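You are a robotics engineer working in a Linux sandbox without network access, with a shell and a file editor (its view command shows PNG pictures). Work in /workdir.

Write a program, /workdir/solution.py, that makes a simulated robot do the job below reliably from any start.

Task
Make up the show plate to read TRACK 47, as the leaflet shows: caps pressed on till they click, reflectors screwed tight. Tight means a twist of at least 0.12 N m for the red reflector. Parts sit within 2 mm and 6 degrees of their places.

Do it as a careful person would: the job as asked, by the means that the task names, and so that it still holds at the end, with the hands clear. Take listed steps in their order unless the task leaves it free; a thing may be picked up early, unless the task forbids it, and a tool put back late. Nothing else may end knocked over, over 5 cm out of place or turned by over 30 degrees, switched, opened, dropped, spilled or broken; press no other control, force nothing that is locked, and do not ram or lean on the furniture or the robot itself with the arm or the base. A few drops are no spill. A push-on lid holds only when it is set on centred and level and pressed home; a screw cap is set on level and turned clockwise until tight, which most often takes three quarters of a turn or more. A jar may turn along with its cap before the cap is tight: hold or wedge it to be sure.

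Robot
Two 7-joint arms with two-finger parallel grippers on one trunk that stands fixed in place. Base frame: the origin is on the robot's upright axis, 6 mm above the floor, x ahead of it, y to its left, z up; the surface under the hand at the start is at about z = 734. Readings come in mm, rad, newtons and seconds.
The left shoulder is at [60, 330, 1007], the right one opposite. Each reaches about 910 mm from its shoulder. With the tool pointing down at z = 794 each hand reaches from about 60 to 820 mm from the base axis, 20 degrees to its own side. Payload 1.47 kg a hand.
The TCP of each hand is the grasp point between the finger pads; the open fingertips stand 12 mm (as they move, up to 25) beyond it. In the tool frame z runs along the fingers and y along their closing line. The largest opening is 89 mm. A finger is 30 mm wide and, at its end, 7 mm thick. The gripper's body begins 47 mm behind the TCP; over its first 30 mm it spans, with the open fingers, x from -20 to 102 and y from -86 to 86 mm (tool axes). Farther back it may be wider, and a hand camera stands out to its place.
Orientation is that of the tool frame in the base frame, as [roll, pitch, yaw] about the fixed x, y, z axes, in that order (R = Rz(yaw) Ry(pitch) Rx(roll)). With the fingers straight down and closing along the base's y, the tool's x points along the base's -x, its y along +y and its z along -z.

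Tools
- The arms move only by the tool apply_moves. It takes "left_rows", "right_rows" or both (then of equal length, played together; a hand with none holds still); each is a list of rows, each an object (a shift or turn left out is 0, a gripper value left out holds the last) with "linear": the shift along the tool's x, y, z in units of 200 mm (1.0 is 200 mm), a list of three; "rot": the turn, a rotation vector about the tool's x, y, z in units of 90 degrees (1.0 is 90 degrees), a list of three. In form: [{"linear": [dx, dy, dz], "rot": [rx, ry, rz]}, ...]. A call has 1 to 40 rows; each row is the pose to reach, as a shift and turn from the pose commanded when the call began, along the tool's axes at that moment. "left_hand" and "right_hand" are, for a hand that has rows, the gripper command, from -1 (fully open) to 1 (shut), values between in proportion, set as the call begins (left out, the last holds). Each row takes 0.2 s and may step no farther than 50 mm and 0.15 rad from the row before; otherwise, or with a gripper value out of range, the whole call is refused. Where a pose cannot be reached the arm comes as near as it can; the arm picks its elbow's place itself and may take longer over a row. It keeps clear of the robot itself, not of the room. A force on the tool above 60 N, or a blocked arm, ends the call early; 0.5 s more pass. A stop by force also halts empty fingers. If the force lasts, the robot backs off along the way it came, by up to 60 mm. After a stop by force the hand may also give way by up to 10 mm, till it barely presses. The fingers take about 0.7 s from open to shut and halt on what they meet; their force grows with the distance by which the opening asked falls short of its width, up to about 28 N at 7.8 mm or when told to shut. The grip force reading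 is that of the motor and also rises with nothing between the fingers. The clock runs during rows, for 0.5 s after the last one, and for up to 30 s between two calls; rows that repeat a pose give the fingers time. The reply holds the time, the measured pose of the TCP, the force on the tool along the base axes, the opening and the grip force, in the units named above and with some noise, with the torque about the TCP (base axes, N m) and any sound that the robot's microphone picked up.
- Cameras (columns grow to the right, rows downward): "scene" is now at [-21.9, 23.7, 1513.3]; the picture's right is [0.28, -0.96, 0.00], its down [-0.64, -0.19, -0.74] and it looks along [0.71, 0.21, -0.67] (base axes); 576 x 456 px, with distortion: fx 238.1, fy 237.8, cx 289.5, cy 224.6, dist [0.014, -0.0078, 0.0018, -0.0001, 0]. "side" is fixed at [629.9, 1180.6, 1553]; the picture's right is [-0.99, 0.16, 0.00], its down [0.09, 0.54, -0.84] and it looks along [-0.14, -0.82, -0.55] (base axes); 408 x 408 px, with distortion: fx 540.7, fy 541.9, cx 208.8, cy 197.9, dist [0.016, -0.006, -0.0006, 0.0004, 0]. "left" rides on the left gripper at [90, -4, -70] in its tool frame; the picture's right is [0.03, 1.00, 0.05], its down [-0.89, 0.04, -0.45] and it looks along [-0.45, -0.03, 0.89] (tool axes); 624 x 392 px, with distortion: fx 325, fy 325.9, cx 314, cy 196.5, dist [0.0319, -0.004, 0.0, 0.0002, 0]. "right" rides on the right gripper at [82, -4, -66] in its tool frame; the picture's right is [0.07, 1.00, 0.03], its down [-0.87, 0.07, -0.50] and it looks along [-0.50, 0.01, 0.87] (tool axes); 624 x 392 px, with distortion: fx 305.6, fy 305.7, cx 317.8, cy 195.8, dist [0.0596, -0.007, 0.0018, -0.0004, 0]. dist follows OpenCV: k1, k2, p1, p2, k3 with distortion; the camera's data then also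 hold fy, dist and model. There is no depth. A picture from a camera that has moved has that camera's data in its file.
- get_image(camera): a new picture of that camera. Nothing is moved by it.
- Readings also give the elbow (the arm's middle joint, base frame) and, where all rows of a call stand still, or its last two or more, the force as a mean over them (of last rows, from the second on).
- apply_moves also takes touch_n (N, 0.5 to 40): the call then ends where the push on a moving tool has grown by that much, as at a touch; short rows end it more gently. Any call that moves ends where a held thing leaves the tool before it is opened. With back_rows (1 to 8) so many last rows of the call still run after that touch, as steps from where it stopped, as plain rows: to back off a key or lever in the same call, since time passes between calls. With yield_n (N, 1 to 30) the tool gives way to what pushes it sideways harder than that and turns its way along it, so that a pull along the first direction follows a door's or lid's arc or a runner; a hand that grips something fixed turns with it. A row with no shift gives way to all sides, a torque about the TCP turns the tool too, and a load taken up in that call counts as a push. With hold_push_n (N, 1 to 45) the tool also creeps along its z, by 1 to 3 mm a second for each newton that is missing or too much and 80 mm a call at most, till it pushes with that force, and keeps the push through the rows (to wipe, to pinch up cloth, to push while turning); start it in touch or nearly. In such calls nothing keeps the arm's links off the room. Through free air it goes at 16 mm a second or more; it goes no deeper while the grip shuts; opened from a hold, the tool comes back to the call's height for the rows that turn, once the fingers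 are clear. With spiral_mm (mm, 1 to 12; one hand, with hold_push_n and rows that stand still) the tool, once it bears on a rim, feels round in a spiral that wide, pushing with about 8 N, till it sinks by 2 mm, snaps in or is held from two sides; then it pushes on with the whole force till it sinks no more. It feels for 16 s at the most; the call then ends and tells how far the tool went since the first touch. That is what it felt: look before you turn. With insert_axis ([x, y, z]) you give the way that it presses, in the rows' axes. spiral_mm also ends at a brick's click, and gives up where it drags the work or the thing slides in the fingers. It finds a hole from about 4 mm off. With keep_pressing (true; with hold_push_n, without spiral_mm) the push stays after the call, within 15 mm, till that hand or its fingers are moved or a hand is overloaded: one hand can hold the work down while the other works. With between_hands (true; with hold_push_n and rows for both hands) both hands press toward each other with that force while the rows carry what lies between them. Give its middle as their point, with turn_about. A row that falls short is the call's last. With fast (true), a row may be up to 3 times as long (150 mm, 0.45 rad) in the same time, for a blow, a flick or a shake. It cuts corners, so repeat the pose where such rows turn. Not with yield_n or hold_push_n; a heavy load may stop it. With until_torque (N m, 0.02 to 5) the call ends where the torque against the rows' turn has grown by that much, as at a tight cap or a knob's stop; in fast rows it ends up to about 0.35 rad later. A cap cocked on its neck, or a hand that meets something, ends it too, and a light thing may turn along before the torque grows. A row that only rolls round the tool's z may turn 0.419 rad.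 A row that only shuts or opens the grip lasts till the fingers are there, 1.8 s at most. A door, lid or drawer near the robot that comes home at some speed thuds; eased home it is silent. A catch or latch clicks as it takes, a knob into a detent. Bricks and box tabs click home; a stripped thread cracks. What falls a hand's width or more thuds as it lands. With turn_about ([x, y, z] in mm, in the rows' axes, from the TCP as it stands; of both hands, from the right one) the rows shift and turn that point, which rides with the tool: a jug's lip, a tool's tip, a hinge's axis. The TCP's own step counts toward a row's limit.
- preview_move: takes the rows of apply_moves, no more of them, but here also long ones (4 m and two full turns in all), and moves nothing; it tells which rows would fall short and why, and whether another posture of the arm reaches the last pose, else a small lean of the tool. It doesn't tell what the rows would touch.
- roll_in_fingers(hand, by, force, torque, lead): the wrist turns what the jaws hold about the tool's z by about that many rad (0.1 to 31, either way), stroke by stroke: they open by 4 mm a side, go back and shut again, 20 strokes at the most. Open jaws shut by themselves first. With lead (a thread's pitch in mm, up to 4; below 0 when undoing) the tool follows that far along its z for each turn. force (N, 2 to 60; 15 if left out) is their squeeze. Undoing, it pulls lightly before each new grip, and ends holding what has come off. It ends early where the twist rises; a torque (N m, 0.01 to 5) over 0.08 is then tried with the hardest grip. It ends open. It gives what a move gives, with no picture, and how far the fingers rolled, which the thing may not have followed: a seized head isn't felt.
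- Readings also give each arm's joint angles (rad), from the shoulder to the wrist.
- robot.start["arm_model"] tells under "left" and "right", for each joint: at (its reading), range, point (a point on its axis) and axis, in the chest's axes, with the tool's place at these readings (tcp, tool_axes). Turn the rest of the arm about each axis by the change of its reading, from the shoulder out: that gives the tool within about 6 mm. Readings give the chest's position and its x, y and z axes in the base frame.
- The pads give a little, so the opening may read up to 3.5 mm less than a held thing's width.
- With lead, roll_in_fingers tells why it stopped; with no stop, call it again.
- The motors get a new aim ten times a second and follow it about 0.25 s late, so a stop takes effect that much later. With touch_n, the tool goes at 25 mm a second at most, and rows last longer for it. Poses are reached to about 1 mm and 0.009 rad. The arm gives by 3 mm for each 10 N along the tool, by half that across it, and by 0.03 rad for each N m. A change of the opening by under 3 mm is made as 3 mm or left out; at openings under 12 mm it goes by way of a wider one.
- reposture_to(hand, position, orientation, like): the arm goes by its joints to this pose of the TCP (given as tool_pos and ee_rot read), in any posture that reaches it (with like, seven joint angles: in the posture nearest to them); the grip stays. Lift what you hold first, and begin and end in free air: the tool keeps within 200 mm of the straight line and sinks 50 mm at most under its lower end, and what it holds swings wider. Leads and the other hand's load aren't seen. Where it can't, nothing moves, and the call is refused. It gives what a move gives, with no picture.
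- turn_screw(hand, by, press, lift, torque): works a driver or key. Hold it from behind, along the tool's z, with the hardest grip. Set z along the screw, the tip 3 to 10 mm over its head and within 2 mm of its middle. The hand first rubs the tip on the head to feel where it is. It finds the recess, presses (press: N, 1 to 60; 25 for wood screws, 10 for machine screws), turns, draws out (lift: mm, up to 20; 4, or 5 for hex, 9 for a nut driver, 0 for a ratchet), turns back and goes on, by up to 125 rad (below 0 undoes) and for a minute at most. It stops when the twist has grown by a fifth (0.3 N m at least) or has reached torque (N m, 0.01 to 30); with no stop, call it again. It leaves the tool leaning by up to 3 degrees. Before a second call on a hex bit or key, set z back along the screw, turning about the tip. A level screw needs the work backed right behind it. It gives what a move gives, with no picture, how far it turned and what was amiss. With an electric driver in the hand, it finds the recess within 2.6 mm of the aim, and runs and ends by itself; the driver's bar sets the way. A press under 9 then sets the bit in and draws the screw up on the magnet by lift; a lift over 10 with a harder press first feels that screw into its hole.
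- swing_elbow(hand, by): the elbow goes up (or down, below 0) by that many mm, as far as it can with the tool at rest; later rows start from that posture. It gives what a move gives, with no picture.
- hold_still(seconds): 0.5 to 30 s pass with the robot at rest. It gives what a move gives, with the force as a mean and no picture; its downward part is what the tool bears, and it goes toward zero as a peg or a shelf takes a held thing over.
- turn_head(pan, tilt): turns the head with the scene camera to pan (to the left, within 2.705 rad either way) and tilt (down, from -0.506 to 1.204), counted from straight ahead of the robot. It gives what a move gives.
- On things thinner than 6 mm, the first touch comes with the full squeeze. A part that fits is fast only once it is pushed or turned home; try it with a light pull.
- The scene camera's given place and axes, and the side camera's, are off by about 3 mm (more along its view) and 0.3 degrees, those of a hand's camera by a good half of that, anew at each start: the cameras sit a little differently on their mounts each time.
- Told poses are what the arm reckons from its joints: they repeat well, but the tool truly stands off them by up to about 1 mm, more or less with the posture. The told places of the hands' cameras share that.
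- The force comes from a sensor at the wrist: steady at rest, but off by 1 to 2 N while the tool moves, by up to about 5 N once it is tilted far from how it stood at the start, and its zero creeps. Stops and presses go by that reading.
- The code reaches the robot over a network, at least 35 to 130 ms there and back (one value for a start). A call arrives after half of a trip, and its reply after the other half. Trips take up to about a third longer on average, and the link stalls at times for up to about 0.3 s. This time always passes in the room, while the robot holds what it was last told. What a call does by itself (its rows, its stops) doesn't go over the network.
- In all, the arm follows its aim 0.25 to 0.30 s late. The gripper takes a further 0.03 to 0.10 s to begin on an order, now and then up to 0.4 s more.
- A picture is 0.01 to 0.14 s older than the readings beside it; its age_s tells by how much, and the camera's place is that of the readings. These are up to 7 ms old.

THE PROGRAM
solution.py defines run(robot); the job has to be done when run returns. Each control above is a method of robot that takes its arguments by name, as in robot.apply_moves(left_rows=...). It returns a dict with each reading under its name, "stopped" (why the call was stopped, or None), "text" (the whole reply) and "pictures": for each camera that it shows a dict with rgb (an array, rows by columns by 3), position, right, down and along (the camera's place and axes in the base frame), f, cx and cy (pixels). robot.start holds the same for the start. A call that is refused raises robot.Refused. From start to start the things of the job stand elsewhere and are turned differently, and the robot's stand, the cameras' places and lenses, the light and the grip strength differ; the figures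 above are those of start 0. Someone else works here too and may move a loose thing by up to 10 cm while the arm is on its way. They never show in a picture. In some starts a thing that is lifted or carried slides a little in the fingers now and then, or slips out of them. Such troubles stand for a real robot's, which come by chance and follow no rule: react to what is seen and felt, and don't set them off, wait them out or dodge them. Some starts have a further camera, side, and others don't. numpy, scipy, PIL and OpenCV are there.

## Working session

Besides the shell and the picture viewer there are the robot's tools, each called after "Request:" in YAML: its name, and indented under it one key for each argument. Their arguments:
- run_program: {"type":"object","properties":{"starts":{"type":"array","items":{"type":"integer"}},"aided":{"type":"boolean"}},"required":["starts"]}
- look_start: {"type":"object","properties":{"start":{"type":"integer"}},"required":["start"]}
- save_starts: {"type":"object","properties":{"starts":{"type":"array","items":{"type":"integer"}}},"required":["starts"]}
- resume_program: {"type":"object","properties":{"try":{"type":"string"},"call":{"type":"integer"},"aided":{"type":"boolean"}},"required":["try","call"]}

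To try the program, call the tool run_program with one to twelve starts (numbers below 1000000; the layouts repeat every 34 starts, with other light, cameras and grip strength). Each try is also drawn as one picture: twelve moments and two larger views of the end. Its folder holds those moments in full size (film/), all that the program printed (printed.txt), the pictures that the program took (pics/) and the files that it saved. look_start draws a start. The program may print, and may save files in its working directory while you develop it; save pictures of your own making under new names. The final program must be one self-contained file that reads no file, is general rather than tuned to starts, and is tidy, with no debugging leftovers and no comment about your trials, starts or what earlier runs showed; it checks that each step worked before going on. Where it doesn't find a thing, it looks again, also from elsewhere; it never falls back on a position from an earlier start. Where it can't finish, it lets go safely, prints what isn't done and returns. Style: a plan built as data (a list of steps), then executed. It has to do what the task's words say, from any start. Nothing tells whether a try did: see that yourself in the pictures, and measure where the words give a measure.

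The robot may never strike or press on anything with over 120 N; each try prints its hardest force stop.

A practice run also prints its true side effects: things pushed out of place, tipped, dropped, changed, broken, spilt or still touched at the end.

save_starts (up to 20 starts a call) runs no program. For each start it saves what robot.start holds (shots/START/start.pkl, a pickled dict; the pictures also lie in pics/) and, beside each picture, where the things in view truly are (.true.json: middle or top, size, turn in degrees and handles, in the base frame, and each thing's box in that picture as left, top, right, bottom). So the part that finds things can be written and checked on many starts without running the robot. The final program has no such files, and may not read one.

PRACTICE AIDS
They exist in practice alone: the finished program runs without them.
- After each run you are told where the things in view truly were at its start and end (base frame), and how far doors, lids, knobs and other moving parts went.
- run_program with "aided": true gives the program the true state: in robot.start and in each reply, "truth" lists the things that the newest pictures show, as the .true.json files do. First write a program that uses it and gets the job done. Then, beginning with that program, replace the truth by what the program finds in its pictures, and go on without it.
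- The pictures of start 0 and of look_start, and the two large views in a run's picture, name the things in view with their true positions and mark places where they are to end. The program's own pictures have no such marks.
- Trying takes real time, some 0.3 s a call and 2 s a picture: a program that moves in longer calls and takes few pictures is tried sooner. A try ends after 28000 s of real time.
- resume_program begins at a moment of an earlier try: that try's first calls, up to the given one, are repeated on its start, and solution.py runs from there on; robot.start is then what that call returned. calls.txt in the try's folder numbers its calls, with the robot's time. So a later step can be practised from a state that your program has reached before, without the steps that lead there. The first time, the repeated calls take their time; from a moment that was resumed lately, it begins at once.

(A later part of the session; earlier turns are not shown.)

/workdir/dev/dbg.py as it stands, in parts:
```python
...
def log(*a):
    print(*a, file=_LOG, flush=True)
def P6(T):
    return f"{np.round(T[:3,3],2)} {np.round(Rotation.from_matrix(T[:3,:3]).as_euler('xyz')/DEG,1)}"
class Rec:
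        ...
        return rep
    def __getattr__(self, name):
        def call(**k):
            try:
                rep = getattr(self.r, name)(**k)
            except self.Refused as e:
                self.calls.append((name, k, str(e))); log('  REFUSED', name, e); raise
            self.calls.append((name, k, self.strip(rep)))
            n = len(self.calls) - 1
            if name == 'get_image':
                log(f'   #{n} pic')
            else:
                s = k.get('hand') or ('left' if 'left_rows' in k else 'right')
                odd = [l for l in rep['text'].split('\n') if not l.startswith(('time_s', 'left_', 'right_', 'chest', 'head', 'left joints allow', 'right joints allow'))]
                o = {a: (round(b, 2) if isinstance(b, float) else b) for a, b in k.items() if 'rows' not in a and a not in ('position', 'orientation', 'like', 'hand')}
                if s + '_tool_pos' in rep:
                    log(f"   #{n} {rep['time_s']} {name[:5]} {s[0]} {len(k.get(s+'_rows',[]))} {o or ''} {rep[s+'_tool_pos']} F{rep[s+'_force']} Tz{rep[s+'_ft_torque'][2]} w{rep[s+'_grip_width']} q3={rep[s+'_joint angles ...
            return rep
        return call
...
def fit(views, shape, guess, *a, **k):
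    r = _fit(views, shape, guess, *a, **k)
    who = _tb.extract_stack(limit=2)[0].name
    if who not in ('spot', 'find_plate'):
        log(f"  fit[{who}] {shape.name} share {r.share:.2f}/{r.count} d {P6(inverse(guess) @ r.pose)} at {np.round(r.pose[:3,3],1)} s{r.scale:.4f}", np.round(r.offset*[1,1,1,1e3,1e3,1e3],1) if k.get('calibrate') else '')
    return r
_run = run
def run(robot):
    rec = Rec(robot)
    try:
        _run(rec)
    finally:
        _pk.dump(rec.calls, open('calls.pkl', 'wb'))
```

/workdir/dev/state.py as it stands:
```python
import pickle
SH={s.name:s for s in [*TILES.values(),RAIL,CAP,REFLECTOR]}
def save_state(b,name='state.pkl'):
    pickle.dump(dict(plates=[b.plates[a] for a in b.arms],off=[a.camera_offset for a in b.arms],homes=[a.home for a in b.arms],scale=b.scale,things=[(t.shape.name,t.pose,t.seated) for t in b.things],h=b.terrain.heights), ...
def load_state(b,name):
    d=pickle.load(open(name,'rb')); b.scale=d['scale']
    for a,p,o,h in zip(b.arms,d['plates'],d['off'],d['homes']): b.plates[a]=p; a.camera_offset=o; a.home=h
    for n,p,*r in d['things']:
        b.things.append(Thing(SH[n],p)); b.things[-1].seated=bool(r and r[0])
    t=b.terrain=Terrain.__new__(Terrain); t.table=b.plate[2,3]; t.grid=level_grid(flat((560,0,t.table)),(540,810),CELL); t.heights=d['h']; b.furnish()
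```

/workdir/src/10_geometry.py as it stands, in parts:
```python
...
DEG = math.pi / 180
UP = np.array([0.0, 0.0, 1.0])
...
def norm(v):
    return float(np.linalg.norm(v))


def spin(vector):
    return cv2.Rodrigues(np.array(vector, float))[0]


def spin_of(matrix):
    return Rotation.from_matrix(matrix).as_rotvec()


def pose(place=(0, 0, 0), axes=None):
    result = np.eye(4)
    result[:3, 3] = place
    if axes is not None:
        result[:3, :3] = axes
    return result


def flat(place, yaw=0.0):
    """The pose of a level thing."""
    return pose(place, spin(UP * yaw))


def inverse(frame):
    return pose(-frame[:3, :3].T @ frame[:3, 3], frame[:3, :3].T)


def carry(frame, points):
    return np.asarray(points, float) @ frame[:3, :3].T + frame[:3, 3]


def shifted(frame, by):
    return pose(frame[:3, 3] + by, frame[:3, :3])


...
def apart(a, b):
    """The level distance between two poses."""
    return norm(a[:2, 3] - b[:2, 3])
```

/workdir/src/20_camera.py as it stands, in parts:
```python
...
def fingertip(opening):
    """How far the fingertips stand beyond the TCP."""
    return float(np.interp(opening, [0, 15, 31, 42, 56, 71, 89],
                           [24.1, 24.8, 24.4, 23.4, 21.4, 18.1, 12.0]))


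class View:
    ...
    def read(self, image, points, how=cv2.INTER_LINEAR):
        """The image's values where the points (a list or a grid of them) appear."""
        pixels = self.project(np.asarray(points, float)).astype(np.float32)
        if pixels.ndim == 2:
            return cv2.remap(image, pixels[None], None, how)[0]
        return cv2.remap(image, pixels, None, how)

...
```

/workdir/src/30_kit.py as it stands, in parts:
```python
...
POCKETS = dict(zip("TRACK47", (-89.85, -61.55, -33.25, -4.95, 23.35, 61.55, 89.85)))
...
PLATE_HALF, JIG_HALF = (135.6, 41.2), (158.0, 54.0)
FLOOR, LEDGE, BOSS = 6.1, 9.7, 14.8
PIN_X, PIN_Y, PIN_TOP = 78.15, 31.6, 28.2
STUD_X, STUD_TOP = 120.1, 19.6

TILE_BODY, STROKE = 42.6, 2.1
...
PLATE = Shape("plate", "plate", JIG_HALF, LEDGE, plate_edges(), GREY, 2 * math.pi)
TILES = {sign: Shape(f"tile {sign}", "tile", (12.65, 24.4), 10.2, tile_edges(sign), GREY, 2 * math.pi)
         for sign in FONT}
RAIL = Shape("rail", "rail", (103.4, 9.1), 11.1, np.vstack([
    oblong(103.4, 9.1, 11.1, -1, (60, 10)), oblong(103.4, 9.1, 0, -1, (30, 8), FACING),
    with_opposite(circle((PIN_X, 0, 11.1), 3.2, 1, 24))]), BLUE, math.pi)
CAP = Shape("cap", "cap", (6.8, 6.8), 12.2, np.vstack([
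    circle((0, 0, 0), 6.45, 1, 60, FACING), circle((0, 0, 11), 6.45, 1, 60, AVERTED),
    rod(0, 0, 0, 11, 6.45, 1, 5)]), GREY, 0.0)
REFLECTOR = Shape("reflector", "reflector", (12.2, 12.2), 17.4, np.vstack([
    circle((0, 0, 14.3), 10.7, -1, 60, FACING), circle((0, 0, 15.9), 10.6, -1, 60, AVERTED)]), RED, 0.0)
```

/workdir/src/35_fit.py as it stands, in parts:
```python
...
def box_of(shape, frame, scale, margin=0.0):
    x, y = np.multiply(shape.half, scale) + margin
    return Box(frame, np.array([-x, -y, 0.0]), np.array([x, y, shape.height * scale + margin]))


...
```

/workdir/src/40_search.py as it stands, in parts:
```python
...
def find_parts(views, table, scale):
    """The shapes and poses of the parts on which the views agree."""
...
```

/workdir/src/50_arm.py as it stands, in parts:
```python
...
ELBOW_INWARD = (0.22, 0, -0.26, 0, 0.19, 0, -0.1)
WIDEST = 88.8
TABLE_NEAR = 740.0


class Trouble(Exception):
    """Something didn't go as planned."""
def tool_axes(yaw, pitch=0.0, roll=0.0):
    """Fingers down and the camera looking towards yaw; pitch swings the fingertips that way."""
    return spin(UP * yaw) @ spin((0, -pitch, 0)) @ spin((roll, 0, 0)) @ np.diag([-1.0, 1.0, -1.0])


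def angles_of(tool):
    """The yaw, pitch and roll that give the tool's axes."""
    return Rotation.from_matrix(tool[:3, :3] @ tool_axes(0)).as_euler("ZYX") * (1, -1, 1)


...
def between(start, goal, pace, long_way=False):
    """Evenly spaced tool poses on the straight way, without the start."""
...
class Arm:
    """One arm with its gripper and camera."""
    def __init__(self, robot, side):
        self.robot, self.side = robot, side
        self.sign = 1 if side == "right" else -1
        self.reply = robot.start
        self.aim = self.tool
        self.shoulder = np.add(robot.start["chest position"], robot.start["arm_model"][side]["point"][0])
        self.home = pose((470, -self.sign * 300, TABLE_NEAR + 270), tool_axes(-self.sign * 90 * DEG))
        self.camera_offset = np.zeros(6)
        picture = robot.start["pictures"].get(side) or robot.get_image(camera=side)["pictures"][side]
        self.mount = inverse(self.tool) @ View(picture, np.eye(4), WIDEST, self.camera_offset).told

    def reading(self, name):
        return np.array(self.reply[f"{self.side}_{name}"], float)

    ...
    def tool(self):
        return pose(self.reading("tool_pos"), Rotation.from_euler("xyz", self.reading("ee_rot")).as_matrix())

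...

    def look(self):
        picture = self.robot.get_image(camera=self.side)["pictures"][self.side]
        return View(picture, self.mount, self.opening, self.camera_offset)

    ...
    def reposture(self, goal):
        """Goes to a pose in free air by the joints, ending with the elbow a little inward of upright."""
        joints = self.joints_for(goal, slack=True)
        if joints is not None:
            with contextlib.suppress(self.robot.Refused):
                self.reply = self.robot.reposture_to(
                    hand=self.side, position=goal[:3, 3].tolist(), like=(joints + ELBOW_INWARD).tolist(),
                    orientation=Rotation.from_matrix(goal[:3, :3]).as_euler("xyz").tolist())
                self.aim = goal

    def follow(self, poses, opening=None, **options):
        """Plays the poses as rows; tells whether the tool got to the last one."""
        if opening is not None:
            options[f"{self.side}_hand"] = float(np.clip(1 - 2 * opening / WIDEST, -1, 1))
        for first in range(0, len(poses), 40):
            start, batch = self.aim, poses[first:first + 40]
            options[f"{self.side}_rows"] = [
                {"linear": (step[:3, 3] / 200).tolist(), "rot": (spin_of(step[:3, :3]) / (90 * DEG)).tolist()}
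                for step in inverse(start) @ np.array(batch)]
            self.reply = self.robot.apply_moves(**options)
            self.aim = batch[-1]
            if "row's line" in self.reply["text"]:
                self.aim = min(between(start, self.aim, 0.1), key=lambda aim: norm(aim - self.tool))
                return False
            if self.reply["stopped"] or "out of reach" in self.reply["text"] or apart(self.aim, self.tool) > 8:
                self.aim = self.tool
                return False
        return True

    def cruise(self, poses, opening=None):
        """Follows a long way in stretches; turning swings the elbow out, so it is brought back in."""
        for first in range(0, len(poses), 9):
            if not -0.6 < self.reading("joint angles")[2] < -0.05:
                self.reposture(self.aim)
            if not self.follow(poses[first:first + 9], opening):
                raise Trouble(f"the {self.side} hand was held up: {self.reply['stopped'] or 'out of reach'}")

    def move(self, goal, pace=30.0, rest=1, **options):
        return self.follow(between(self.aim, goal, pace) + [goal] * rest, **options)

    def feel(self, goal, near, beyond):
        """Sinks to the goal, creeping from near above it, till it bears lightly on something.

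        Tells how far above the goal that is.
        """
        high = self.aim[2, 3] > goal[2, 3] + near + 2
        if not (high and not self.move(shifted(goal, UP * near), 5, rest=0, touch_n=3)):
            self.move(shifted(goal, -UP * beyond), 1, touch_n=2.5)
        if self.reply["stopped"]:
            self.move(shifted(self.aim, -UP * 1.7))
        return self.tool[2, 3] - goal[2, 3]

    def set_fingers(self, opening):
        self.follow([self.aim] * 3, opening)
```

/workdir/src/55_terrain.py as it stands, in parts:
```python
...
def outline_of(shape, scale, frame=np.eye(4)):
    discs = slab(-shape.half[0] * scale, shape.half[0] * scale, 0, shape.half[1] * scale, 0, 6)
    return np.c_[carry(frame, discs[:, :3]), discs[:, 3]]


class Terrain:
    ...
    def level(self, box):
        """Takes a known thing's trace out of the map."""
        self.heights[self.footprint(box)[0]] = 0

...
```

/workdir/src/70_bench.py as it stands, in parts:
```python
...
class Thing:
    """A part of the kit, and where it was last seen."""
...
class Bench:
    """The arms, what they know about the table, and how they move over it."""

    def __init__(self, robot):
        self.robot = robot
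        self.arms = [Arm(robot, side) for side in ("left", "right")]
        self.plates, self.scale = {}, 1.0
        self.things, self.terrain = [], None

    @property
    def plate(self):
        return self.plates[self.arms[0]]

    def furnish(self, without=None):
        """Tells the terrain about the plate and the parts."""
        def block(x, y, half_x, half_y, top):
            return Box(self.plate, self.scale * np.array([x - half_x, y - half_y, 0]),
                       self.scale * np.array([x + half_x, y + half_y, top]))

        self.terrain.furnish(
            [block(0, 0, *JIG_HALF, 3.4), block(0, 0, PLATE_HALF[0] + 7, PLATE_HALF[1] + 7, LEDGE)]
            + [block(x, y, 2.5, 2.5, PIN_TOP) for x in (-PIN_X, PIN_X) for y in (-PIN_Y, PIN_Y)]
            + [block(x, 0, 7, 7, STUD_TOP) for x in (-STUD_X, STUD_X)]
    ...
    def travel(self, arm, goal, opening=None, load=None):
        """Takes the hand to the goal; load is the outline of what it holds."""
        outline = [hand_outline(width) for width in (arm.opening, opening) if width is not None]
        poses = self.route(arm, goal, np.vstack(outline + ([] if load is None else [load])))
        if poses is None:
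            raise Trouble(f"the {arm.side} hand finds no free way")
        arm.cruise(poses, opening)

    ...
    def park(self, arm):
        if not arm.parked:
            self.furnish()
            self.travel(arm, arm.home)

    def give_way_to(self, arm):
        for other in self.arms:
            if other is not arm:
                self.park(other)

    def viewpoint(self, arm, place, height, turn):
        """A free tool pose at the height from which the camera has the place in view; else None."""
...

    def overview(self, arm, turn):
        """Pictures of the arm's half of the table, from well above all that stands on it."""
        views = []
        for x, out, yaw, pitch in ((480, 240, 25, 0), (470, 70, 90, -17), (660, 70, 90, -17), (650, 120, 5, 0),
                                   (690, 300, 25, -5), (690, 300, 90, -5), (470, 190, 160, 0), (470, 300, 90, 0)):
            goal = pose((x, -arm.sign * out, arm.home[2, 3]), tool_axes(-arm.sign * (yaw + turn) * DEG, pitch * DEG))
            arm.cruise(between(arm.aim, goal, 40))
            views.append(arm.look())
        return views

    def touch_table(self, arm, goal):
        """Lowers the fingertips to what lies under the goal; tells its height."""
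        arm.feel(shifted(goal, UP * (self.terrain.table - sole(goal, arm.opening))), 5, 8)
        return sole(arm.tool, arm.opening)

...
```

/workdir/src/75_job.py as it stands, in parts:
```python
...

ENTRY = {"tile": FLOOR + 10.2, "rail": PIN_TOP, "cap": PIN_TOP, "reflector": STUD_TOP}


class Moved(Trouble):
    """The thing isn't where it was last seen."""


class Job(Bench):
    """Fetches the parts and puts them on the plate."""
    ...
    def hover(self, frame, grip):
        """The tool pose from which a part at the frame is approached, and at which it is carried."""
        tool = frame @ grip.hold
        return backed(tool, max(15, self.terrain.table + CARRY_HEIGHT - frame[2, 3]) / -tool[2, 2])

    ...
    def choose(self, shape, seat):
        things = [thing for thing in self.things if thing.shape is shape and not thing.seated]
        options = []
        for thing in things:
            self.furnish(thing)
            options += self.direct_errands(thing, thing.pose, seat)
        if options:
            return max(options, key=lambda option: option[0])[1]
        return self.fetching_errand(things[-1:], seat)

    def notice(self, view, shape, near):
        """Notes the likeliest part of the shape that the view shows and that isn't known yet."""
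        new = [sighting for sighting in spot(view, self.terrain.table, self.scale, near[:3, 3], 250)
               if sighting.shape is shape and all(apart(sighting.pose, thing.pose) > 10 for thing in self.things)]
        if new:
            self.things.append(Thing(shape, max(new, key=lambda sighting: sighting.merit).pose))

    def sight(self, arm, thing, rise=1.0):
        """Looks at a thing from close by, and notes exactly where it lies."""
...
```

```bash
cd /workdir && grep -v '^   #' runs/020_start1/log.txt | cut -c1-60 | paste - - - - - -; grep 'heard\|roll_' runs/020_start1/log.txt
```

```text
[ 0.44  0.55 -0.04  1.87  0.02  0.68  0.48]	[ 0.04 -0.17 -0.01]	0 0.17 -2.233	1 0.2 -2.236	2 0.2 -2.247	3 0.21 -2.257
4 0.21 -2.257	5 0.2 -2.268	6 0.21 -2.28	7 0.21 -2.29	8 0.2 -2.29	9 0.21 -2.301
10 0.21 -2.311	11 0.13 -2.321	12 0.19 -2.323	13 0.2 -2.334	14 0.25 -2.344	15 0.28 -2.344
16 0.46 -2.346	17 0.57 -2.353	18 0.57 -2.36	19 0.6 -2.367	20 0.64 -2.399	21 0.68 -2.426
22 0.6 -2.46	23 0.62 -2.493	24 0.59 -2.519	25 0.59 -2.55	26 0.5 -2.58	27 0.54 -2.613
28 0.57 -2.643	29 0.61 -2.674	30 0.63 -2.699	31 0.65 -2.73	32 0.63 -2.76	33 0.45 -2.795
34 0.62 -2.821	35 0.56 -2.85	36 0.56 -2.882	37 0.52 -2.91	38 0.51 -2.94	39 0.56 -2.971
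   #3 811.5 roll_ r 0 {'by': 31, 'force': 28, 'torque': 0.18, 'lead': 1.0} [583.4, -109.9, 780.5] F[-1.3, -0.5, -0.7] Tz-0.01 w36.0 q3=-0.045 fingers rolled: 3.194 | strokes: 4 | stopped: the twist at the wrist rose to the torque asked for
```

```bash
cd /workdir
python3 - <<'P'
s=open('src/50_arm.py').read()
s=s.replace('''        self.aim = self.tool
        self.shoulder''','''        self.aim, self.held, self.sounds = self.tool, None, ""
        self.shoulder''')
s=s.replace('''    @property
    def parked(self):''','''    @property
    def force(self):
        return self.reading("force")

    @property
    def parked(self):''')
s=s.replace('''    def look(self):''','''    def call(self, control, aim, **arguments):
        """Uses a control that is to bring the tool to the aim; tells whether it got there."""
        self.reply = getattr(self.robot, control)(**arguments)
        self.sounds += str(self.reply.get("heard", ""))
        arrived = False
        if "row's line" in self.reply["text"]:
            self.aim = min(between(self.aim, aim, 0.1), key=lambda tool: norm(tool - self.tool))
        elif (aim is None or self.reply["stopped"] or "out of reach" in self.reply["text"]
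              or apart(aim, self.tool) > 8 + 0.3 * norm(self.force)):
            self.aim = self.tool
        else:
            self.aim, arrived = aim, True
        if self.held and self.opening < self.held - 4:
            self.held = None
            raise Trouble(f"the part slipped from the {self.side} hand")
        return arrived

    def look(self):''')
s=s.replace('''                self.reply = self.robot.reposture_to(
                    hand=self.side, position=goal[:3, 3].tolist(), like=(joints + ELBOW_INWARD).tolist(),
                    orientation=Rotation.from_matrix(goal[:3, :3]).as_euler("xyz").tolist())
                self.aim = goal
''','''                self.call("reposture_to", goal, hand=self.side, position=goal[:3, 3].tolist(),
                          orientation=Rotation.from_matrix(goal[:3, :3]).as_euler("xyz").tolist(),
                          like=(joints + ELBOW_INWARD).tolist())
''')
i=s.index("        for first in range(0, len(poses), 40):"); j=s.index("    def cruise")
s=s[:i]+'''        for first in range(0, len(poses), 40):
            batch = poses[first:first + 40]
            options[f"{self.side}_rows"] = [
                {"linear": (step[:3, 3] / 200).tolist(), "rot": (spin_of(step[:3, :3]) / (90 * DEG)).tolist()}
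                for step in inverse(self.aim) @ np.array(batch)]
            if not self.call("apply_moves", batch[-1], **options):
                return False
        return True

'''+s[j:]
i=s.index("    def feel")
s=s[:i]+'''    def feel(self, goal, near, beyond):
        """Sinks to the goal, creeping from near above it, till it bears lightly on something.

        Tells how far above the goal that is.
        """
        idle = self.force[2]
        for depth, pace in [(-near, 5)] + [(beyond, 1)] * 4:
            if self.aim[2, 3] > goal[2, 3] - depth + 1:
                if not self.move(shifted(goal, -UP * depth), pace, rest=int(pace == 1), touch_n=2.5):
                    self.move(shifted(self.aim, -UP * BEARING))
                    if self.force[2] - idle > 1.2:
                        break
        return self.tool[2, 3] - goal[2, 3]

    def ease(self):
        self.move(shifted(self.aim, UP * BEARING), rest=0)

    def set_fingers(self, opening):
        self.held = None
        self.follow([self.aim] * 3, opening)

    def grasp(self, width):
        self.set_fingers(width - 10)
        if abs(self.opening - width + 0.5) > 2.5:
            raise Trouble(f"the {self.side} fingers shut to {self.opening:.0f} mm, not {width:.0f}")
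        self.held = self.opening

    def press_till_click(self, limit):
        """Presses down ever harder, giving way sideways, and comes back; tells whether it clicked."""
        start, idle = self.aim, self.force
        for _ in range(30):
            load = self.force - idle
            if self.clicked or load[2] > limit or not self.move(shifted(self.aim, (*0.12 * load[:2], -2.5))):
                break
        self.move(start, 10)
        return self.clicked

    def twist(self, enough):
        """Turns the tool clockwise bit by bit; tells the greatest torque (N m) that it met."""
        idle, most = self.reading("ft_torque")[2], 0.0
        for _ in range(20):
            self.move(self.aim @ flat((0, 0, 0), 0.015))
            most = max(most, self.reading("ft_torque")[2] - idle)
            if most > enough:
                break
        return most

    def screw(self, by, torque, lead):
        """Rolls what lies between the fingers and turns the wrist back; tells whether it met a stop."""
        start, wrist, self.held = self.aim, self.reading("joint angles")[6], None
        self.call("roll_in_fingers", None, hand=self.side, by=by, force=28, torque=torque, lead=lead)
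        stopped = bool(self.reply["stopped"])
        self.move(self.aim @ flat((0, 0, 0), self.sign * (wrist - self.reading("joint angles")[6]) / 2), rest=0)
        self.move(pose(self.aim[:3, 3], start[:3, :3]))
        return stopped
'''
s=s.replace("WIDEST = 88.8\n","WIDEST = 88.8\nBEARING = 1.7\n")
s=s.replace('''    @property
    def parked(self):''','''    @property
    def clicked(self):
        return "snap" in self.sounds or "click" in self.sounds

    @property
    def parked(self):''')
open('src/50_arm.py','w').write(s)

s=open('src/70_bench.py').read()
s=s.replace('''    def overview(self, arm, turn):''','''    def views_of(self, place, height, turns):
        """Pictures of a place from several sides, and the arm that took them."""
        arm = min(self.arms, key=lambda arm: norm(place[:2] - arm.shoulder[:2]) + 150 * arm.parked)
        self.give_way_to(arm)
        self.furnish()
        views = []
        for turn in turns:
            goal = self.viewpoint(arm, np.array([*place[:2], self.terrain.table]), height, arm.sign * turn)
            if goal is not None:
                with contextlib.suppress(Trouble):
                    self.travel(arm, goal)
                    views.append(arm.look())
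        return arm, views

    def overview(self, arm, turn):''')
s+='''
    def loose(self, shape):
        return [thing for thing in self.things if thing.shape is shape and not thing.seated]

    def forget(self, thing, near):
        """Notes that a thing has to be found anew, most likely near the given pose."""
        self.things = [other for other in self.things if other is not thing]
        self.hunches.append(near[:3, 3])

    def look_about(self, place):
        """Adds the parts around a place that aren't known yet."""
        _, views = self.views_of(place, 150, (1.55, -1.55))
        for shape, frame in find_parts(views, self.terrain.table, self.scale):
            on_plate = np.all(np.abs((inverse(self.plate) @ frame)[:2, 3]) < np.multiply(PLATE_HALF, self.scale) + 10)
            if not on_plate:
                self.things = [thing for thing in self.things if thing.seated or apart(frame, thing.pose) > 12]
                self.things.append(Thing(shape, frame))
                self.terrain.level(box_of(shape, frame, self.scale, 12))

    def seek(self, shape):
        """Looks for the things that went missing, and all over the table till a part is found."""
        while self.hunches:
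            self.look_about(self.hunches.pop())
        places = carry(self.plate, list(itertools.product(range(-400, 401, 200), (-170, 0, 150), [0])))
        for place in sorted(places, key=lambda place: norm(place - self.plate[:3, 3])):
            if not self.loose(shape):
                self.look_about(place)
        if not self.loose(shape):
            raise Trouble(f"no {shape.name} is to be seen")
        return self.loose(shape)
'''
s=s.replace("self.things, self.terrain = [], None","self.things, self.hunches, self.terrain = [], [], None")
open('src/70_bench.py','w').write(s)

s=open('src/75_job.py').read()
s=s.replace('''class Moved(Trouble):
    """The thing isn't where it was last seen."""


''','')
s=s.replace("        things = [thing for thing in self.things if thing.shape is shape and not thing.seated]\n","        things = self.seek(shape)\n")
i=s.index("    def notice")
s=s[:i]+'''    def sight(self, arm, thing, rise):
        """Looks at a thing from close by, and notes exactly where it lies."""
        found = fit([arm.look()], thing.shape, thing.pose, self.scale, (2, 2, rise),
                    (0, 0, 0.05 * bool(thing.shape.period)), (7, 5, 3, 2, 1.5))
        if found.share < 0.35:
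            raise Trouble(f"the {thing.shape.name} has moved")
        thing.pose = found.pose

    def take(self, errand):
        """Picks the part up; tells the tool's pose in its frame."""
        thing, arm, grip = errand[:3]
        self.give_way_to(arm)
        self.furnish(thing)
        self.travel(arm, self.hover(thing.pose, grip), grip.gap)
        self.sight(arm, thing, 1)
        arm.move(self.hover(thing.pose, grip))
        table = self.touch_table(arm, thing.pose @ grip.hold)
        if table > self.terrain.table + 3:
            raise Trouble("something is in the fingers' way")
        thing.pose[2, 3] = table
        self.sight(arm, thing, 0.1)
        arm.move(thing.pose @ grip.hold)
        arm.grasp(grip.width)
        miss = (inverse(arm.aim) @ arm.tool)[:3, 3]
        arm.move(self.hover(thing.pose, grip), 10)
        return grip.hold @ pose(miss * (1, 0, 1))

    def held_pose(self, view, shape, hold):
        """The tool's pose in the frame of the part that it holds, as the view shows it."""
        closing = np.abs(hold[:3, 1])
        found = fit([view], shape, view.tool @ inverse(hold), self.scale, (1.5, 1.5, 0.5),
                    (0.005 + 0.015 * closing) * bool(shape.period), (7, 5, 3, 2, 1.5))
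        if found.share < 0.3:
            raise Trouble(f"the {shape.name} has slid in the fingers")
        return inverse(found.pose) @ view.tool

    def plate_in(self, views, arm, covers=()):
        """The plate's pose as the views show it; it has a little play in its jig."""
        covers = [*covers, *(box_of(thing.shape, thing.pose, self.scale, 1) for thing in self.things if thing.seated)]
        return fit(views, PLATE, self.plates[arm], self.scale, (0.7, 0.7, 0.4), (0, 0, 0.003), (4, 3, 2, 1.5),
                   covers).pose

    def carry_to(self, errand):
        thing, arm, grip, target, _ = errand
        self.furnish(thing)
        self.travel(arm, self.hover(target, grip), load=outline_of(thing.shape, self.scale, inverse(grip.hold)))

    def let_go(self, errand, opening):
        errand.arm.ease()
        errand.arm.set_fingers(opening)
        errand.arm.move(self.hover(errand.target, errand.grip), 10)
        errand.thing.pose = errand.target

    def set_down(self, errand):
        self.carry_to(errand)
        errand.arm.feel(errand.target @ errand.grip.hold, 6, 4)
        self.let_go(errand, errand.grip.gap)

    def insert(self, arm, goal, limit):
        """Lowers a held part till it is less than limit above the goal, feeling about if it catches."""
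        nudge = np.zeros(3)
        for attempt in range(12):
            if arm.feel(shifted(goal, nudge), 30, 3) < limit:
                return
            miss = (arm.tool - goal)[:3, 3] * (1, 1, 0)
            nudge = spin(UP * 2.4 * attempt) @ (0.6 * math.sqrt(attempt), 0, 0) - 0.5 * (miss - nudge)
            arm.move(shifted(arm.aim, UP * 4), rest=0)
            arm.move(shifted(goal, nudge + UP * (arm.aim - goal)[2, 3]), rest=0)
        raise Trouble("the part doesn't go into its seat")

    def put(self, errand, hold):
        """Brings the held part over its seat by sight, lowers it by feel and lets go."""
        thing, arm, grip, target, _ = errand
        entry, limit = FITS[thing.shape.kind]
        on_plate = inverse(self.plates[arm]) @ target
        self.carry_to(errand)
        for rise in (7, 1.5):
            view = arm.look()
            hold = self.held_pose(view, thing.shape, hold)
            load = box_of(thing.shape, view.tool @ inverse(hold), self.scale, 1)
            target = self.plate_in([view], arm, [load]) @ on_plate
            arm.move(shifted(target @ hold, UP * (entry * self.scale - on_plate[2, 3] + rise)), 5, touch_n=3)
        self.insert(arm, target @ hold, limit)
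        return errand._replace(target=target, grip=grip._replace(hold=hold))

    def touch_top(self, errand):
        """Sets the shut fingers on the part; tells how far that stands above its seat."""
        thing, arm, _, target, _ = errand
        arm.set_fingers(0)
        top = target[:3, 3] + UP * (thing.shape.height * self.scale + fingertip(0))
        goal = pose(top, tool_axes(angles_of(arm.aim)[0]))
        arm.move(shifted(goal, UP * 12), 10)
        return arm.feel(goal, 7, 3)

    def misfit(self, views, arm, thing):
        """How far the views show a part from its seat: the distance and the angle."""
        seat = self.plate_in(views, arm) @ inverse(self.plates[arm]) @ thing.pose
        covers = [box_of(other.shape, other.pose, self.scale) for other in self.things
                  if other.seated and other is not thing]
        found = fit(views, thing.shape, seat, self.scale, 1, 0.02 * bool(thing.shape.period), (5, 3, 2, 1.5), covers)
        off = inverse(seat) @ found.pose
        return (norm(off[:3, 3]), norm(spin_of(off[:3, :3]))) if found.share > 0.3 else (math.inf, math.pi)

    def lay(self, errand):
        self.let_go(errand, errand.grip.width + 5)
        errand.thing.seated = True
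        distance, angle = self.misfit([errand.arm.look()], errand.arm, errand.thing)
        if distance > 3 or angle > 6 * DEG:
            raise Trouble(f"the {errand.thing.shape.name} doesn't lie in its place")

    def press_on(self, errand):
        arm = errand.arm
        self.let_go(errand, errand.grip.gap)
        clicked = abs(self.touch_top(errand)) < 4 and arm.press_till_click(44)
        arm.move(self.hover(errand.target, errand.grip), 10)
        if not clicked:
            raise Trouble("the cap didn't click")

    def screw_on(self, errand):
        arm, twist = errand.arm, 0.0
        for _ in range(4):
            above = arm.tool[2, 3] - (errand.target @ errand.grip.hold)[2, 3]
            if arm.screw(15, 1.5 * TIGHT, THREAD_PITCH if above > 0.5 else 0.1):
                arm.set_fingers(0)
                twist = arm.twist(2.5 * TIGHT)
                if twist > 1.25 * TIGHT:
                    break
        arm.set_fingers(errand.grip.gap)
        arm.move(self.hover(errand.target, errand.grip), 10)
        above = self.touch_top(errand)
        log("  REFL", twist, above)
        arm.move(self.hover(errand.target, errand.grip), 10)
        if twist < TIGHT or abs(above) > 2:
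            raise Trouble("the reflector didn't screw down tight")

    def recover(self, errand):
        """Empties the hand gently and lifts it clear."""
        thing, arm, grip = errand[:3]
        if arm.held:
            with contextlib.suppress(Trouble):
                self.lift_clear(arm, grip)
                self.set_down(errand._replace(target=thing.pose))
        if arm.held:
            with contextlib.suppress(Trouble):
                self.touch_table(arm, arm.aim)
                arm.ease()
        arm.set_fingers(max(arm.opening, grip.width) + 5)
        self.forget(thing, arm.aim @ inverse(grip.hold))
        self.lift_clear(arm, grip)
        arm.reposture(arm.aim)

    def lift_clear(self, arm, grip):
        arm.move(self.hover(arm.aim @ inverse(grip.hold), grip), 10)

    def mount(self, shape, seat, fasten):
        """Puts a part of the shape at its seat (in the plate's frame) and fastens it."""
        for _ in range(12):
            errand = self.choose(shape, seat)
            errand.arm.sounds = ""
            try:
                hold = self.take(errand)
                if errand.final:
                    errand = self.put(errand, hold)
                    fasten(self, errand)
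                    errand.thing.pose, errand.thing.seated = errand.target, True
                    return
                self.set_down(errand)
            except Trouble as trouble:
                print(f"Once more, since {trouble}.")
                self.recover(errand)
        raise Trouble(f"the {shape.name} won't go on")
'''
s=s.replace('''ENTRY = {"tile": FLOOR + 10.2, "rail": PIN_TOP, "cap": PIN_TOP, "reflector": STUD_TOP}
''','''# The height over the table at which a part meets the plate, and how far above its seat it may
# come to rest before it is fastened.
FITS = {"tile": (FLOOR + 10.2, 2.3), "rail": (PIN_TOP, 4), "cap": (PIN_TOP, 4), "reflector": (STUD_TOP, 6)}
''')
open('src/75_job.py','w').write(s)
s=open('src/30_kit.py').read()
s=s.replace("FLOOR, LEDGE, BOSS = 6.1, 9.7, 14.8","FLOOR, LEDGE, BOSS, CAP_SEAT = 6.1, 9.7, 14.8, 20.3").replace("STUD_X, STUD_TOP = 120.1, 19.6\n","STUD_X, STUD_TOP, THREAD_PITCH = 120.1, 19.6, 1.0\nTIGHT = 0.12\n")
open('src/30_kit.py','w').write(s)
P
cat > src/80_plan.py <<'P'
# ---------------------------------------------------------------- the plan

Step = namedtuple("Step", "title action details")

SIDES, ROWS = {"left": -1, "right": 1}, {"top": 1, "bottom": -1}
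PLAN = [
    Step("find the plate and the parts", Job.survey, ()),
    *(Step(f"lay tile {sign} in its pocket", Job.mount, (TILES[sign], (x, 0, FLOOR), Job.lay))
      for sign, x in POCKETS.items()),
    *(Step(f"lay the {row} clamp rail over its pins", Job.mount, (RAIL, (0, y * PIN_Y, LEDGE), Job.lay))
      for row, y in ROWS.items()),
    *(Step(f"press the {row} {side} cap on", Job.mount, (CAP, (x * PIN_X, y * PIN_Y, CAP_SEAT), Job.press_on))
      for side, x in SIDES.items() for row, y in ROWS.items()),
    *(Step(f"screw the {side} reflector tight", Job.mount, (REFLECTOR, (x * STUD_X, 0, BOSS), Job.screw_on))
      for side, x in SIDES.items()),
]


def run(robot):
    job, steps = Job(robot), list(PLAN)
    try:
        while steps:
            steps[0].action(job, *steps[0].details)
            del steps[0]
        print("Done: the plate reads TRACK 47.")
    except (Trouble, robot.Refused) as trouble:
        print(f"Stopped, since {trouble}. Not done: {'; '.join(step.title for step in steps)}.")
    for arm in job.arms:
        with contextlib.suppress(Trouble, robot.Refused):
            job.park(arm)
P
python3 - <<'P'
s=open('/workdir/dev/dbg.py').read()
s=s.replace("""                log(f'   #{n} pic')
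""","""                log(f'   #{n} pic')
                self.near(rep, k['camera'])
""").replace("""    def __getattr__(self, name):""","""    def near(self, rep, side):
        r = [c[2] for c in self.calls if not isinstance(c[2], str) and side + '_tool_pos' in c[2]][-1]
        T = pose(r[side + '_tool_pos'], Rotation.from_euler('xyz', r[side + '_ee_rot']).as_matrix())
        for t in rep.get('truth') or []:
            if _WANT[0] in t['name'] and 'centre' in t:
                p = carry(inverse(T), t['centre'])
                if norm(p[:2]) < (100 if 'rail' in t['name'] else 20): log('     true', t['name'], t['centre'], 'yaw', t['yaw'], 'tilt', t['tilt'], 'in tool', np.round(p, 1))
    def __getattr__(self, name):""")
s=s.replace("_run = run\n","""_WANT = ['?']
def _wrap():
    mount, take, recover, feel = Job.mount, Job.take, Job.recover, Arm.feel
    def m(self, shape, seat, f):
        n = len(self.robot.calls) - 1
        log('==', shape.name, seat, 'call', n); _WANT[0] = shape.kind; save_state(self, f'state{n}.pkl')
        mount(self, shape, seat, f)
    def t(self, e):
        log(' = take', e.thing.shape.name, e.arm.side, 'final' if e.final else 'STAGE', P6(e.thing.pose), 'grip', np.round(angles_of(e.grip.hold) / DEG), np.round(e.grip.hold[:3, 3]), '->', P6(e.target))
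        return take(self, e)
    def r(self, e):
        import sys; log('!! TROUBLE', sys.exc_info()[1]); recover(self, e)
    def f(self, *a):
        g = feel(self, *a); log(f'  gap[{_tb.extract_stack(limit=2)[0].name}] {_WANT[0]} {g:.2f}'); return g
    Job.mount, Job.take, Job.recover, Arm.feel = m, t, r, f
_wrap()
_run = run
""")
s=s.replace("""        _run(rec)
""","""        _run(rec)
    except Exception:
        log(_tb.format_exc()); raise
""")
open('/workdir/dev/dbg.py','w').write(s)
s=open('/workdir/dev/state.py').read()
s=s.replace("h=b.terrain.heights)","h=b.terrain.heights.astype(np.float16))").replace("t.heights=d['h']","t.heights=np.float32(d['h'])")
open('/workdir/dev/state.py','w').write(s)
P
python3 -c "
import pickle;C=pickle.load(open('runs/020_start1/calls.pkl','rb'));print(C[-1][2]['truth'][:2])"
dev/build.sh dev/state.py dev/dbg.py
```

```text
[{'name': 'letter t tile', 'centre': [585.0, 101.0, 742.0], 'size': [25.0, 49.0, 10.0], 'yaw': -90.0, 'tilt': 0, 'foot_top_z': [737.0, 747.0]}, {'name': 'letter r tile', 'centre': [584.0, 72.0, 742.0], 'size': [25.0, 49.0, 10.0], 'yaw': -90.0, 'tilt': 0, 'foot_top_z': [737.0, 747.0]}]
1477 solution.py
```

Request:
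run_program:
  starts: [2,3]
  aided: true

```text
start 2: the program ran to its end; ended at 1138 s after 683 calls; force stops 0; side effects: none; picture: runs/021_start2/film.png
truly, at the start (base frame, mm): letter t tile middle [709.0, 329.0, 746.0], turned 116.0 degrees; letter r tile middle [552.0, 407.0, 746.0], turned -168.0 degrees; letter a tile middle [716.0, 230.0, 746.0], turned 23.0 degrees; letter c tile middle [772.0, 336.0, 746.0], turned -171.0 degrees; letter k tile middle [397.0, 139.0, 746.0], turned -173.0 degrees; figure four tile middle [372.0, 272.0, 746.0], turned -77.0 degrees; figure seven tile middle [721.0, 437.0, 746.0], turned 177.0 degrees; clamp rail middle [461.0, 4.0, 747.0], turned -100.0 degrees; clamp rail middle [675.0, 55.0, 747.0], turned -109.0 degrees; black push cap middle [556.0, -194.0, 747.0], turned 111.0 degrees; black push cap middle [399.0, -95.0, 747.0], turned 168.0 degrees; black push cap middle [727.0, -140.0, 747.0], turned 139.0 degrees; black push cap middle [593.0, -318.0, 747.0], turned 14.0 degrees; red reflector middle [409.0, -150.0, 750.0], turned 175.0 degrees; red reflector middle [626.0, -265.0, 750.0], turned -124.0 degrees; show plate back middle [572.0, 40.0, 757.0], turned -88.0 degrees
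truly, at the end (base frame, mm): letter t tile middle [569.0, 129.0, 753.0], turned -88.0 degrees; letter r tile middle [570.0, 101.0, 753.0], turned -88.0 degrees; letter a tile middle [571.0, 73.0, 753.0], turned -88.0 degrees; letter c tile middle [572.0, 44.0, 753.0], turned -88.0 degrees; letter k tile middle [573.0, 16.0, 753.0], turned -88.0 degrees; figure four tile middle [574.0, -22.0, 753.0], turned -88.0 degrees; figure seven tile middle [575.0, -49.0, 753.0], turned -88.0 degrees; clamp rail middle [603.0, 41.0, 756.0], turned -88.0 degrees; clamp rail middle [541.0, 38.0, 756.0], turned -88.0 degrees; black push cap middle [538.0, 116.0, 768.0], turned 23.0 degrees; black push cap middle [606.0, -37.0, 768.0], turned 171.0 degrees; black push cap middle [544.0, -39.0, 768.0], turned 52.0 degrees; black push cap middle [601.0, 119.0, 768.0], turned 61.0 degrees; red reflector middle [568.0, 159.0, 765.0], turned 134.0 degrees; red reflector middle [577.0, -80.0, 765.0], turned -76.0 degrees; figure one tile middle [485.0, 345.0, 746.0], turned -130.0 degrees
Once more, since the cap has moved.
Done: the plate reads TRACK 47.

start 3: the program ran to its end; ended at 1041 s after 670 calls; force stops 0; side effects: none; picture: runs/021_start3/film.png
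truly, at the start (base frame, mm): letter t tile middle [633.0, 237.0, 742.0], turned -117.0 degrees; letter r tile middle [443.0, -53.0, 742.0], turned 119.0 degrees; letter a tile middle [408.0, 347.0, 742.0], turned -45.0 degrees; letter c tile middle [791.0, 250.0, 742.0], turned 137.0 degrees; letter k tile middle [436.0, 244.0, 742.0], turned 106.0 degrees; figure four tile middle [555.0, 353.0, 742.0], turned -108.0 degrees; figure seven tile middle [736.0, 318.0, 742.0], turned 44.0 degrees; clamp rail middle [670.0, -35.0, 742.0], turned -77.0 degrees; clamp rail middle [730.0, 23.0, 742.0], turned -81.0 degrees; black push cap middle [442.0, -143.0, 743.0], turned 93.0 degrees; black push cap middle [736.0, -134.0, 743.0], turned 67.0 degrees; black push cap middle [709.0, -48.0, 743.0], turned 123.0 degrees; black push cap middle [582.0, -363.0, 743.0], turned 162.0 degrees; red reflector middle [609.0, -258.0, 746.0], turned -35.0 degrees; red reflector middle [525.0, -268.0, 746.0], turned 12.0 degrees; show plate back middle [575.0, -29.0, 753.0], turned -87.0 degrees
truly, at the end (base frame, mm): letter t tile middle [570.0, 62.0, 749.0], turned -87.0 degrees; letter r tile middle [572.0, 33.0, 749.0], turned -87.0 degrees; letter a tile middle [573.0, 4.0, 749.0], turned -87.0 degrees; letter c tile middle [574.0, -24.0, 749.0], turned -87.0 degrees; letter k tile middle [575.0, -53.0, 749.0], turned -87.0 degrees; figure four tile middle [577.0, -92.0, 749.0], turned -87.0 degrees; figure seven tile middle [579.0, -122.0, 749.0], turned -87.0 degrees; clamp rail middle [649.0, 0.0, 746.0], turned -88.0 degrees; clamp rail middle [473.0, -4.0, 746.0], turned -96.0 degrees; black push cap middle [442.0, -143.0, 743.0], turned 93.0 degrees; black push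 cap middle [736.0, -134.0, 743.0], turned 67.0 degrees; black push cap middle [709.0, -48.0, 743.0], turned 123.0 degrees; black push cap middle [582.0, -363.0, 743.0], turned 162.0 degrees; red reflector middle [609.0, -258.0, 746.0], turned -35.0 degrees; red reflector middle [525.0, -268.0, 746.0], turned 12.0 degrees; purple bolt pot middle [455.0, 417.0, 767.0], turned -91.0 degrees
Once more, since something is in the fingers' way.
Once more, since the part slipped from the left hand.
Once more, since the tile A has moved.
Once more, since the part slipped from the left hand.
Once more, since the part slipped from the left hand.
Stopped, since no rail is to be seen. Not done: lay the top clamp rail over its pins; lay the bottom clamp rail over its pins; press the top left cap on; press the bottom left cap on; press the top right cap on; press the bottom right cap on; screw the left reflector tight; screw the right reflector tight.
```

```bash
cd /workdir; cat > dev/S <<'P'
#!/bin/bash
# S run: one line per event
grep -h '^==\|^ = \|^!!\|REFL\|heard\|leant\|REFUSED\|Error' /workdir/runs/$1/log.txt | sed 's/^ *#\([0-9]*\) .*\] F/#\1 F/; s/q3=[-0-9.]*//' | cut -c1-${W:-150}
P
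chmod +x dev/S; dev/S 021_start3; grep -B7 -A0 'slipped' runs/021_start3/log.txt | grep -v ' pic' | cut -c1-250
```

```text
 = take tile T left final [632.38 237.29 735.67] [   0.     0.  -116.6] grip [180.  -0.   0.] [-8.  0. 28.] -> [570.27  62.01 743.15] [ -0.1  -0.  -87
!! TROUBLE something is in the fingers' way
 = take tile T left final [598.98 275.14 736.66] [   0.     0.  -117.6] grip [180.  -0.   0.] [-8.  0. 28.] -> [570.27  62.01 743.15] [ -0.1  -0.  -87
 = take tile R left final [443.45 -53.   737.36] [  0.    0.  118.9] grip [ 0. -0.  0.] [ 3.  0. 28.] -> [571.62  33.19 743.17] [ -0.1  -0.  -87.3]
!! TROUBLE the part slipped from the left hand
 = take tile R left final [443.23 -53.05 737.36] [  0.    0.  117.8] grip [ 0. -0.  0.] [ 3.  0. 28.] -> [571.62  33.19 743.17] [ -0.1  -0.  -87.3]
 = take tile A left STAGE [408.21 346.25 737.19] [  0.    0.  -45.3] grip [90. -0.  0.] [ 0.  0. 26.] -> [477.79 -34.02 737.13] [-0.   0.1  2.7]
 = take tile A left final [477.79 -34.02 737.13] [-0.   0.1  2.7] grip [180.  -0.   0.] [ 0.  0. 28.] -> [572.96   4.37 743.2 ] [ -0.1  -0.  -87.3]
!! TROUBLE the tile A has moved
 = take tile A left final [472.29 -32.9  736.96] [0.  0.  2.4] grip [180.  -0.   0.] [ 0.  0. 28.] -> [572.96   4.37 743.2 ] [ -0.1  -0.  -87.3]
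 = take tile C left STAGE [790.32 249.77 736.54] [  0.   0. 137.] grip [180.   8.   0.] [ 3. -0. 26.] -> [477.79 -34.02 737.13] [-0.   0.1  2.7]
 = take tile C left final [477.79 -34.02 737.13] [-0.   0.1  2.7] grip [180.  -0.   0.] [ 0.  0. 28.] -> [574.31 -24.45 743.22] [ -0.1  -0.  -87.3]
 = take tile K left final [435.57 242.44 737.01] [  0.    0.  106.4] grip [180.  -0.   0.] [ 0.  0. 28.] -> [575.66 -53.28 743.24] [ -0.1  -0.  -87.3]
 = take tile 4 left final [555.23 352.26 737.1 ] [   0.     0.  -107.6] grip [180.  -0.   0.] [-3.  0. 28.] -> [577.48 -92.18 743.27] [ -0.1  -0.  -87
 = take tile 7 left final [735.35 316.98 736.98] [ 0.   0.  43.7] grip [ 0. -0.  0.] [ 8.  0. 28.] -> [ 578.82 -121.    743.3 ] [ -0.1  -0.  -87.3]
 = take rail left STAGE [728.99  23.05 736.56] [  0.    0.  -81.2] grip [ 0. -0.  6.] [ 0. -2. 28.] -> [476.36  -3.47 737.11] [ -0.1  -0.  -87.3]
 = take rail left final [476.36  -3.47 737.11] [ -0.1  -0.  -87.3] grip [180.  -0.   0.] [ 0.  0. 30.] -> [606.73 -27.99 746.85] [ -0.1  -0.  -87.3]
!! TROUBLE the part slipped from the left hand
 = take rail left STAGE [669.77 -34.95 736.15] [  0.    0.  -76.6] grip [ 0. -0. -6.] [-46.   2.  28.] -> [473.5   57.63 737.06] [ -0.1  -0.  -87.3]
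!! TROUBLE the part slipped from the left hand
   #162 241.0 apply l 2  [441.8, -50.6, 757.8] F[-1.0, 1.9, 4.7] Tz-0.02 w58.0 q3=-0.225 
  gap[touch_table] ? -0.17
  fit[sight] tile R share 0.64/233 d [-0.74 -0.07 -0.03] [ 0.  0. -0.] at [443.5 -54.2 736.8] s1.0195 
   #164 242.2 apply l 2  [441.2, -51.3, 764.6] F[0.3, 0.4, 0.4] Tz0.0 w58.0 q3=-0.229 
   #165 243.6 apply l 3 {'left_hand': 0.25} [441.4, -51.4, 764.8] F[0.4, 0.4, 0.6] Tz0.01 w44.0 q3=-0.227 
   #166 245.2 apply l 6  [441.7, -51.5, 807.7] F[0.5, 0.4, 0.8] Tz0.0 w34.0 q3=-0.241 row 6: the held thing left the tool; the commanded pose is now the measured one
!! TROUBLE the part slipped from the left hand
--
   #437 647.3 apply l 2  [476.1, -2.6, 760.9] F[-1.1, 1.0, 4.6] Tz0.0 w32.8 q3=0.005 
  gap[touch_table] ? -0.38
  fit[sight] rail share 0.52/100 d [ 0.8  -0.06 -0.04] [ 0.   0.  -0.2] at [476.   -3.7 736.6] s1.0195 
   #439 648.4 apply l 2  [476.0, -3.6, 766.1] F[0.1, 0.4, 0.7] Tz0.0 w32.8 q3=0.007 
   #440 649.9 apply l 3 {'left_hand': 0.81} [475.9, -3.5, 766.0] F[0.3, 0.2, 0.7] Tz-0.01 w18.4 q3=0.007 
   #441 651.5 apply l 6  [476.1, -3.4, 809.2] F[0.0, -0.1, 0.5] Tz-0.01 w7.6 q3=0.012 row 6: the held thing left the tool; the commanded pose is now the measured one
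!! TROUBLE the part slipped from the left hand
--
  gap[touch_table] ? -0.50
  fit[sight] rail share 0.49/125 d [-0.42 -0.01 -0.02] [ 0.   0.  -0.1] at [669.8 -34.3 736.5] s1.0195 
   #460 679.3 apply l 2  [661.9, 11.4, 763.6] F[0.3, 0.1, 0.9] Tz-0.01 w26.4 q3=-0.487 
   #461 680.8 apply l 3 {'left_hand': 0.81} [662.0, 11.3, 763.7] F[0.0, 0.2, 1.0] Tz-0.01 w18.8 q3=-0.487 
   #462 682.6 apply l 6  [666.5, 12.3, 806.5] F[-0.1, 0.0, 0.1] Tz0.0 w18.8 q3=-0.49 
   #463 684.4 apply l 9  [555.1, 65.7, 806.3] F[0.9, -0.3, 0.7] Tz-0.02 w9.2 q3=-0.552 row 7: the held thing left the tool; the commanded pose is now the measured one
!! TROUBLE the part slipped from the left hand
```

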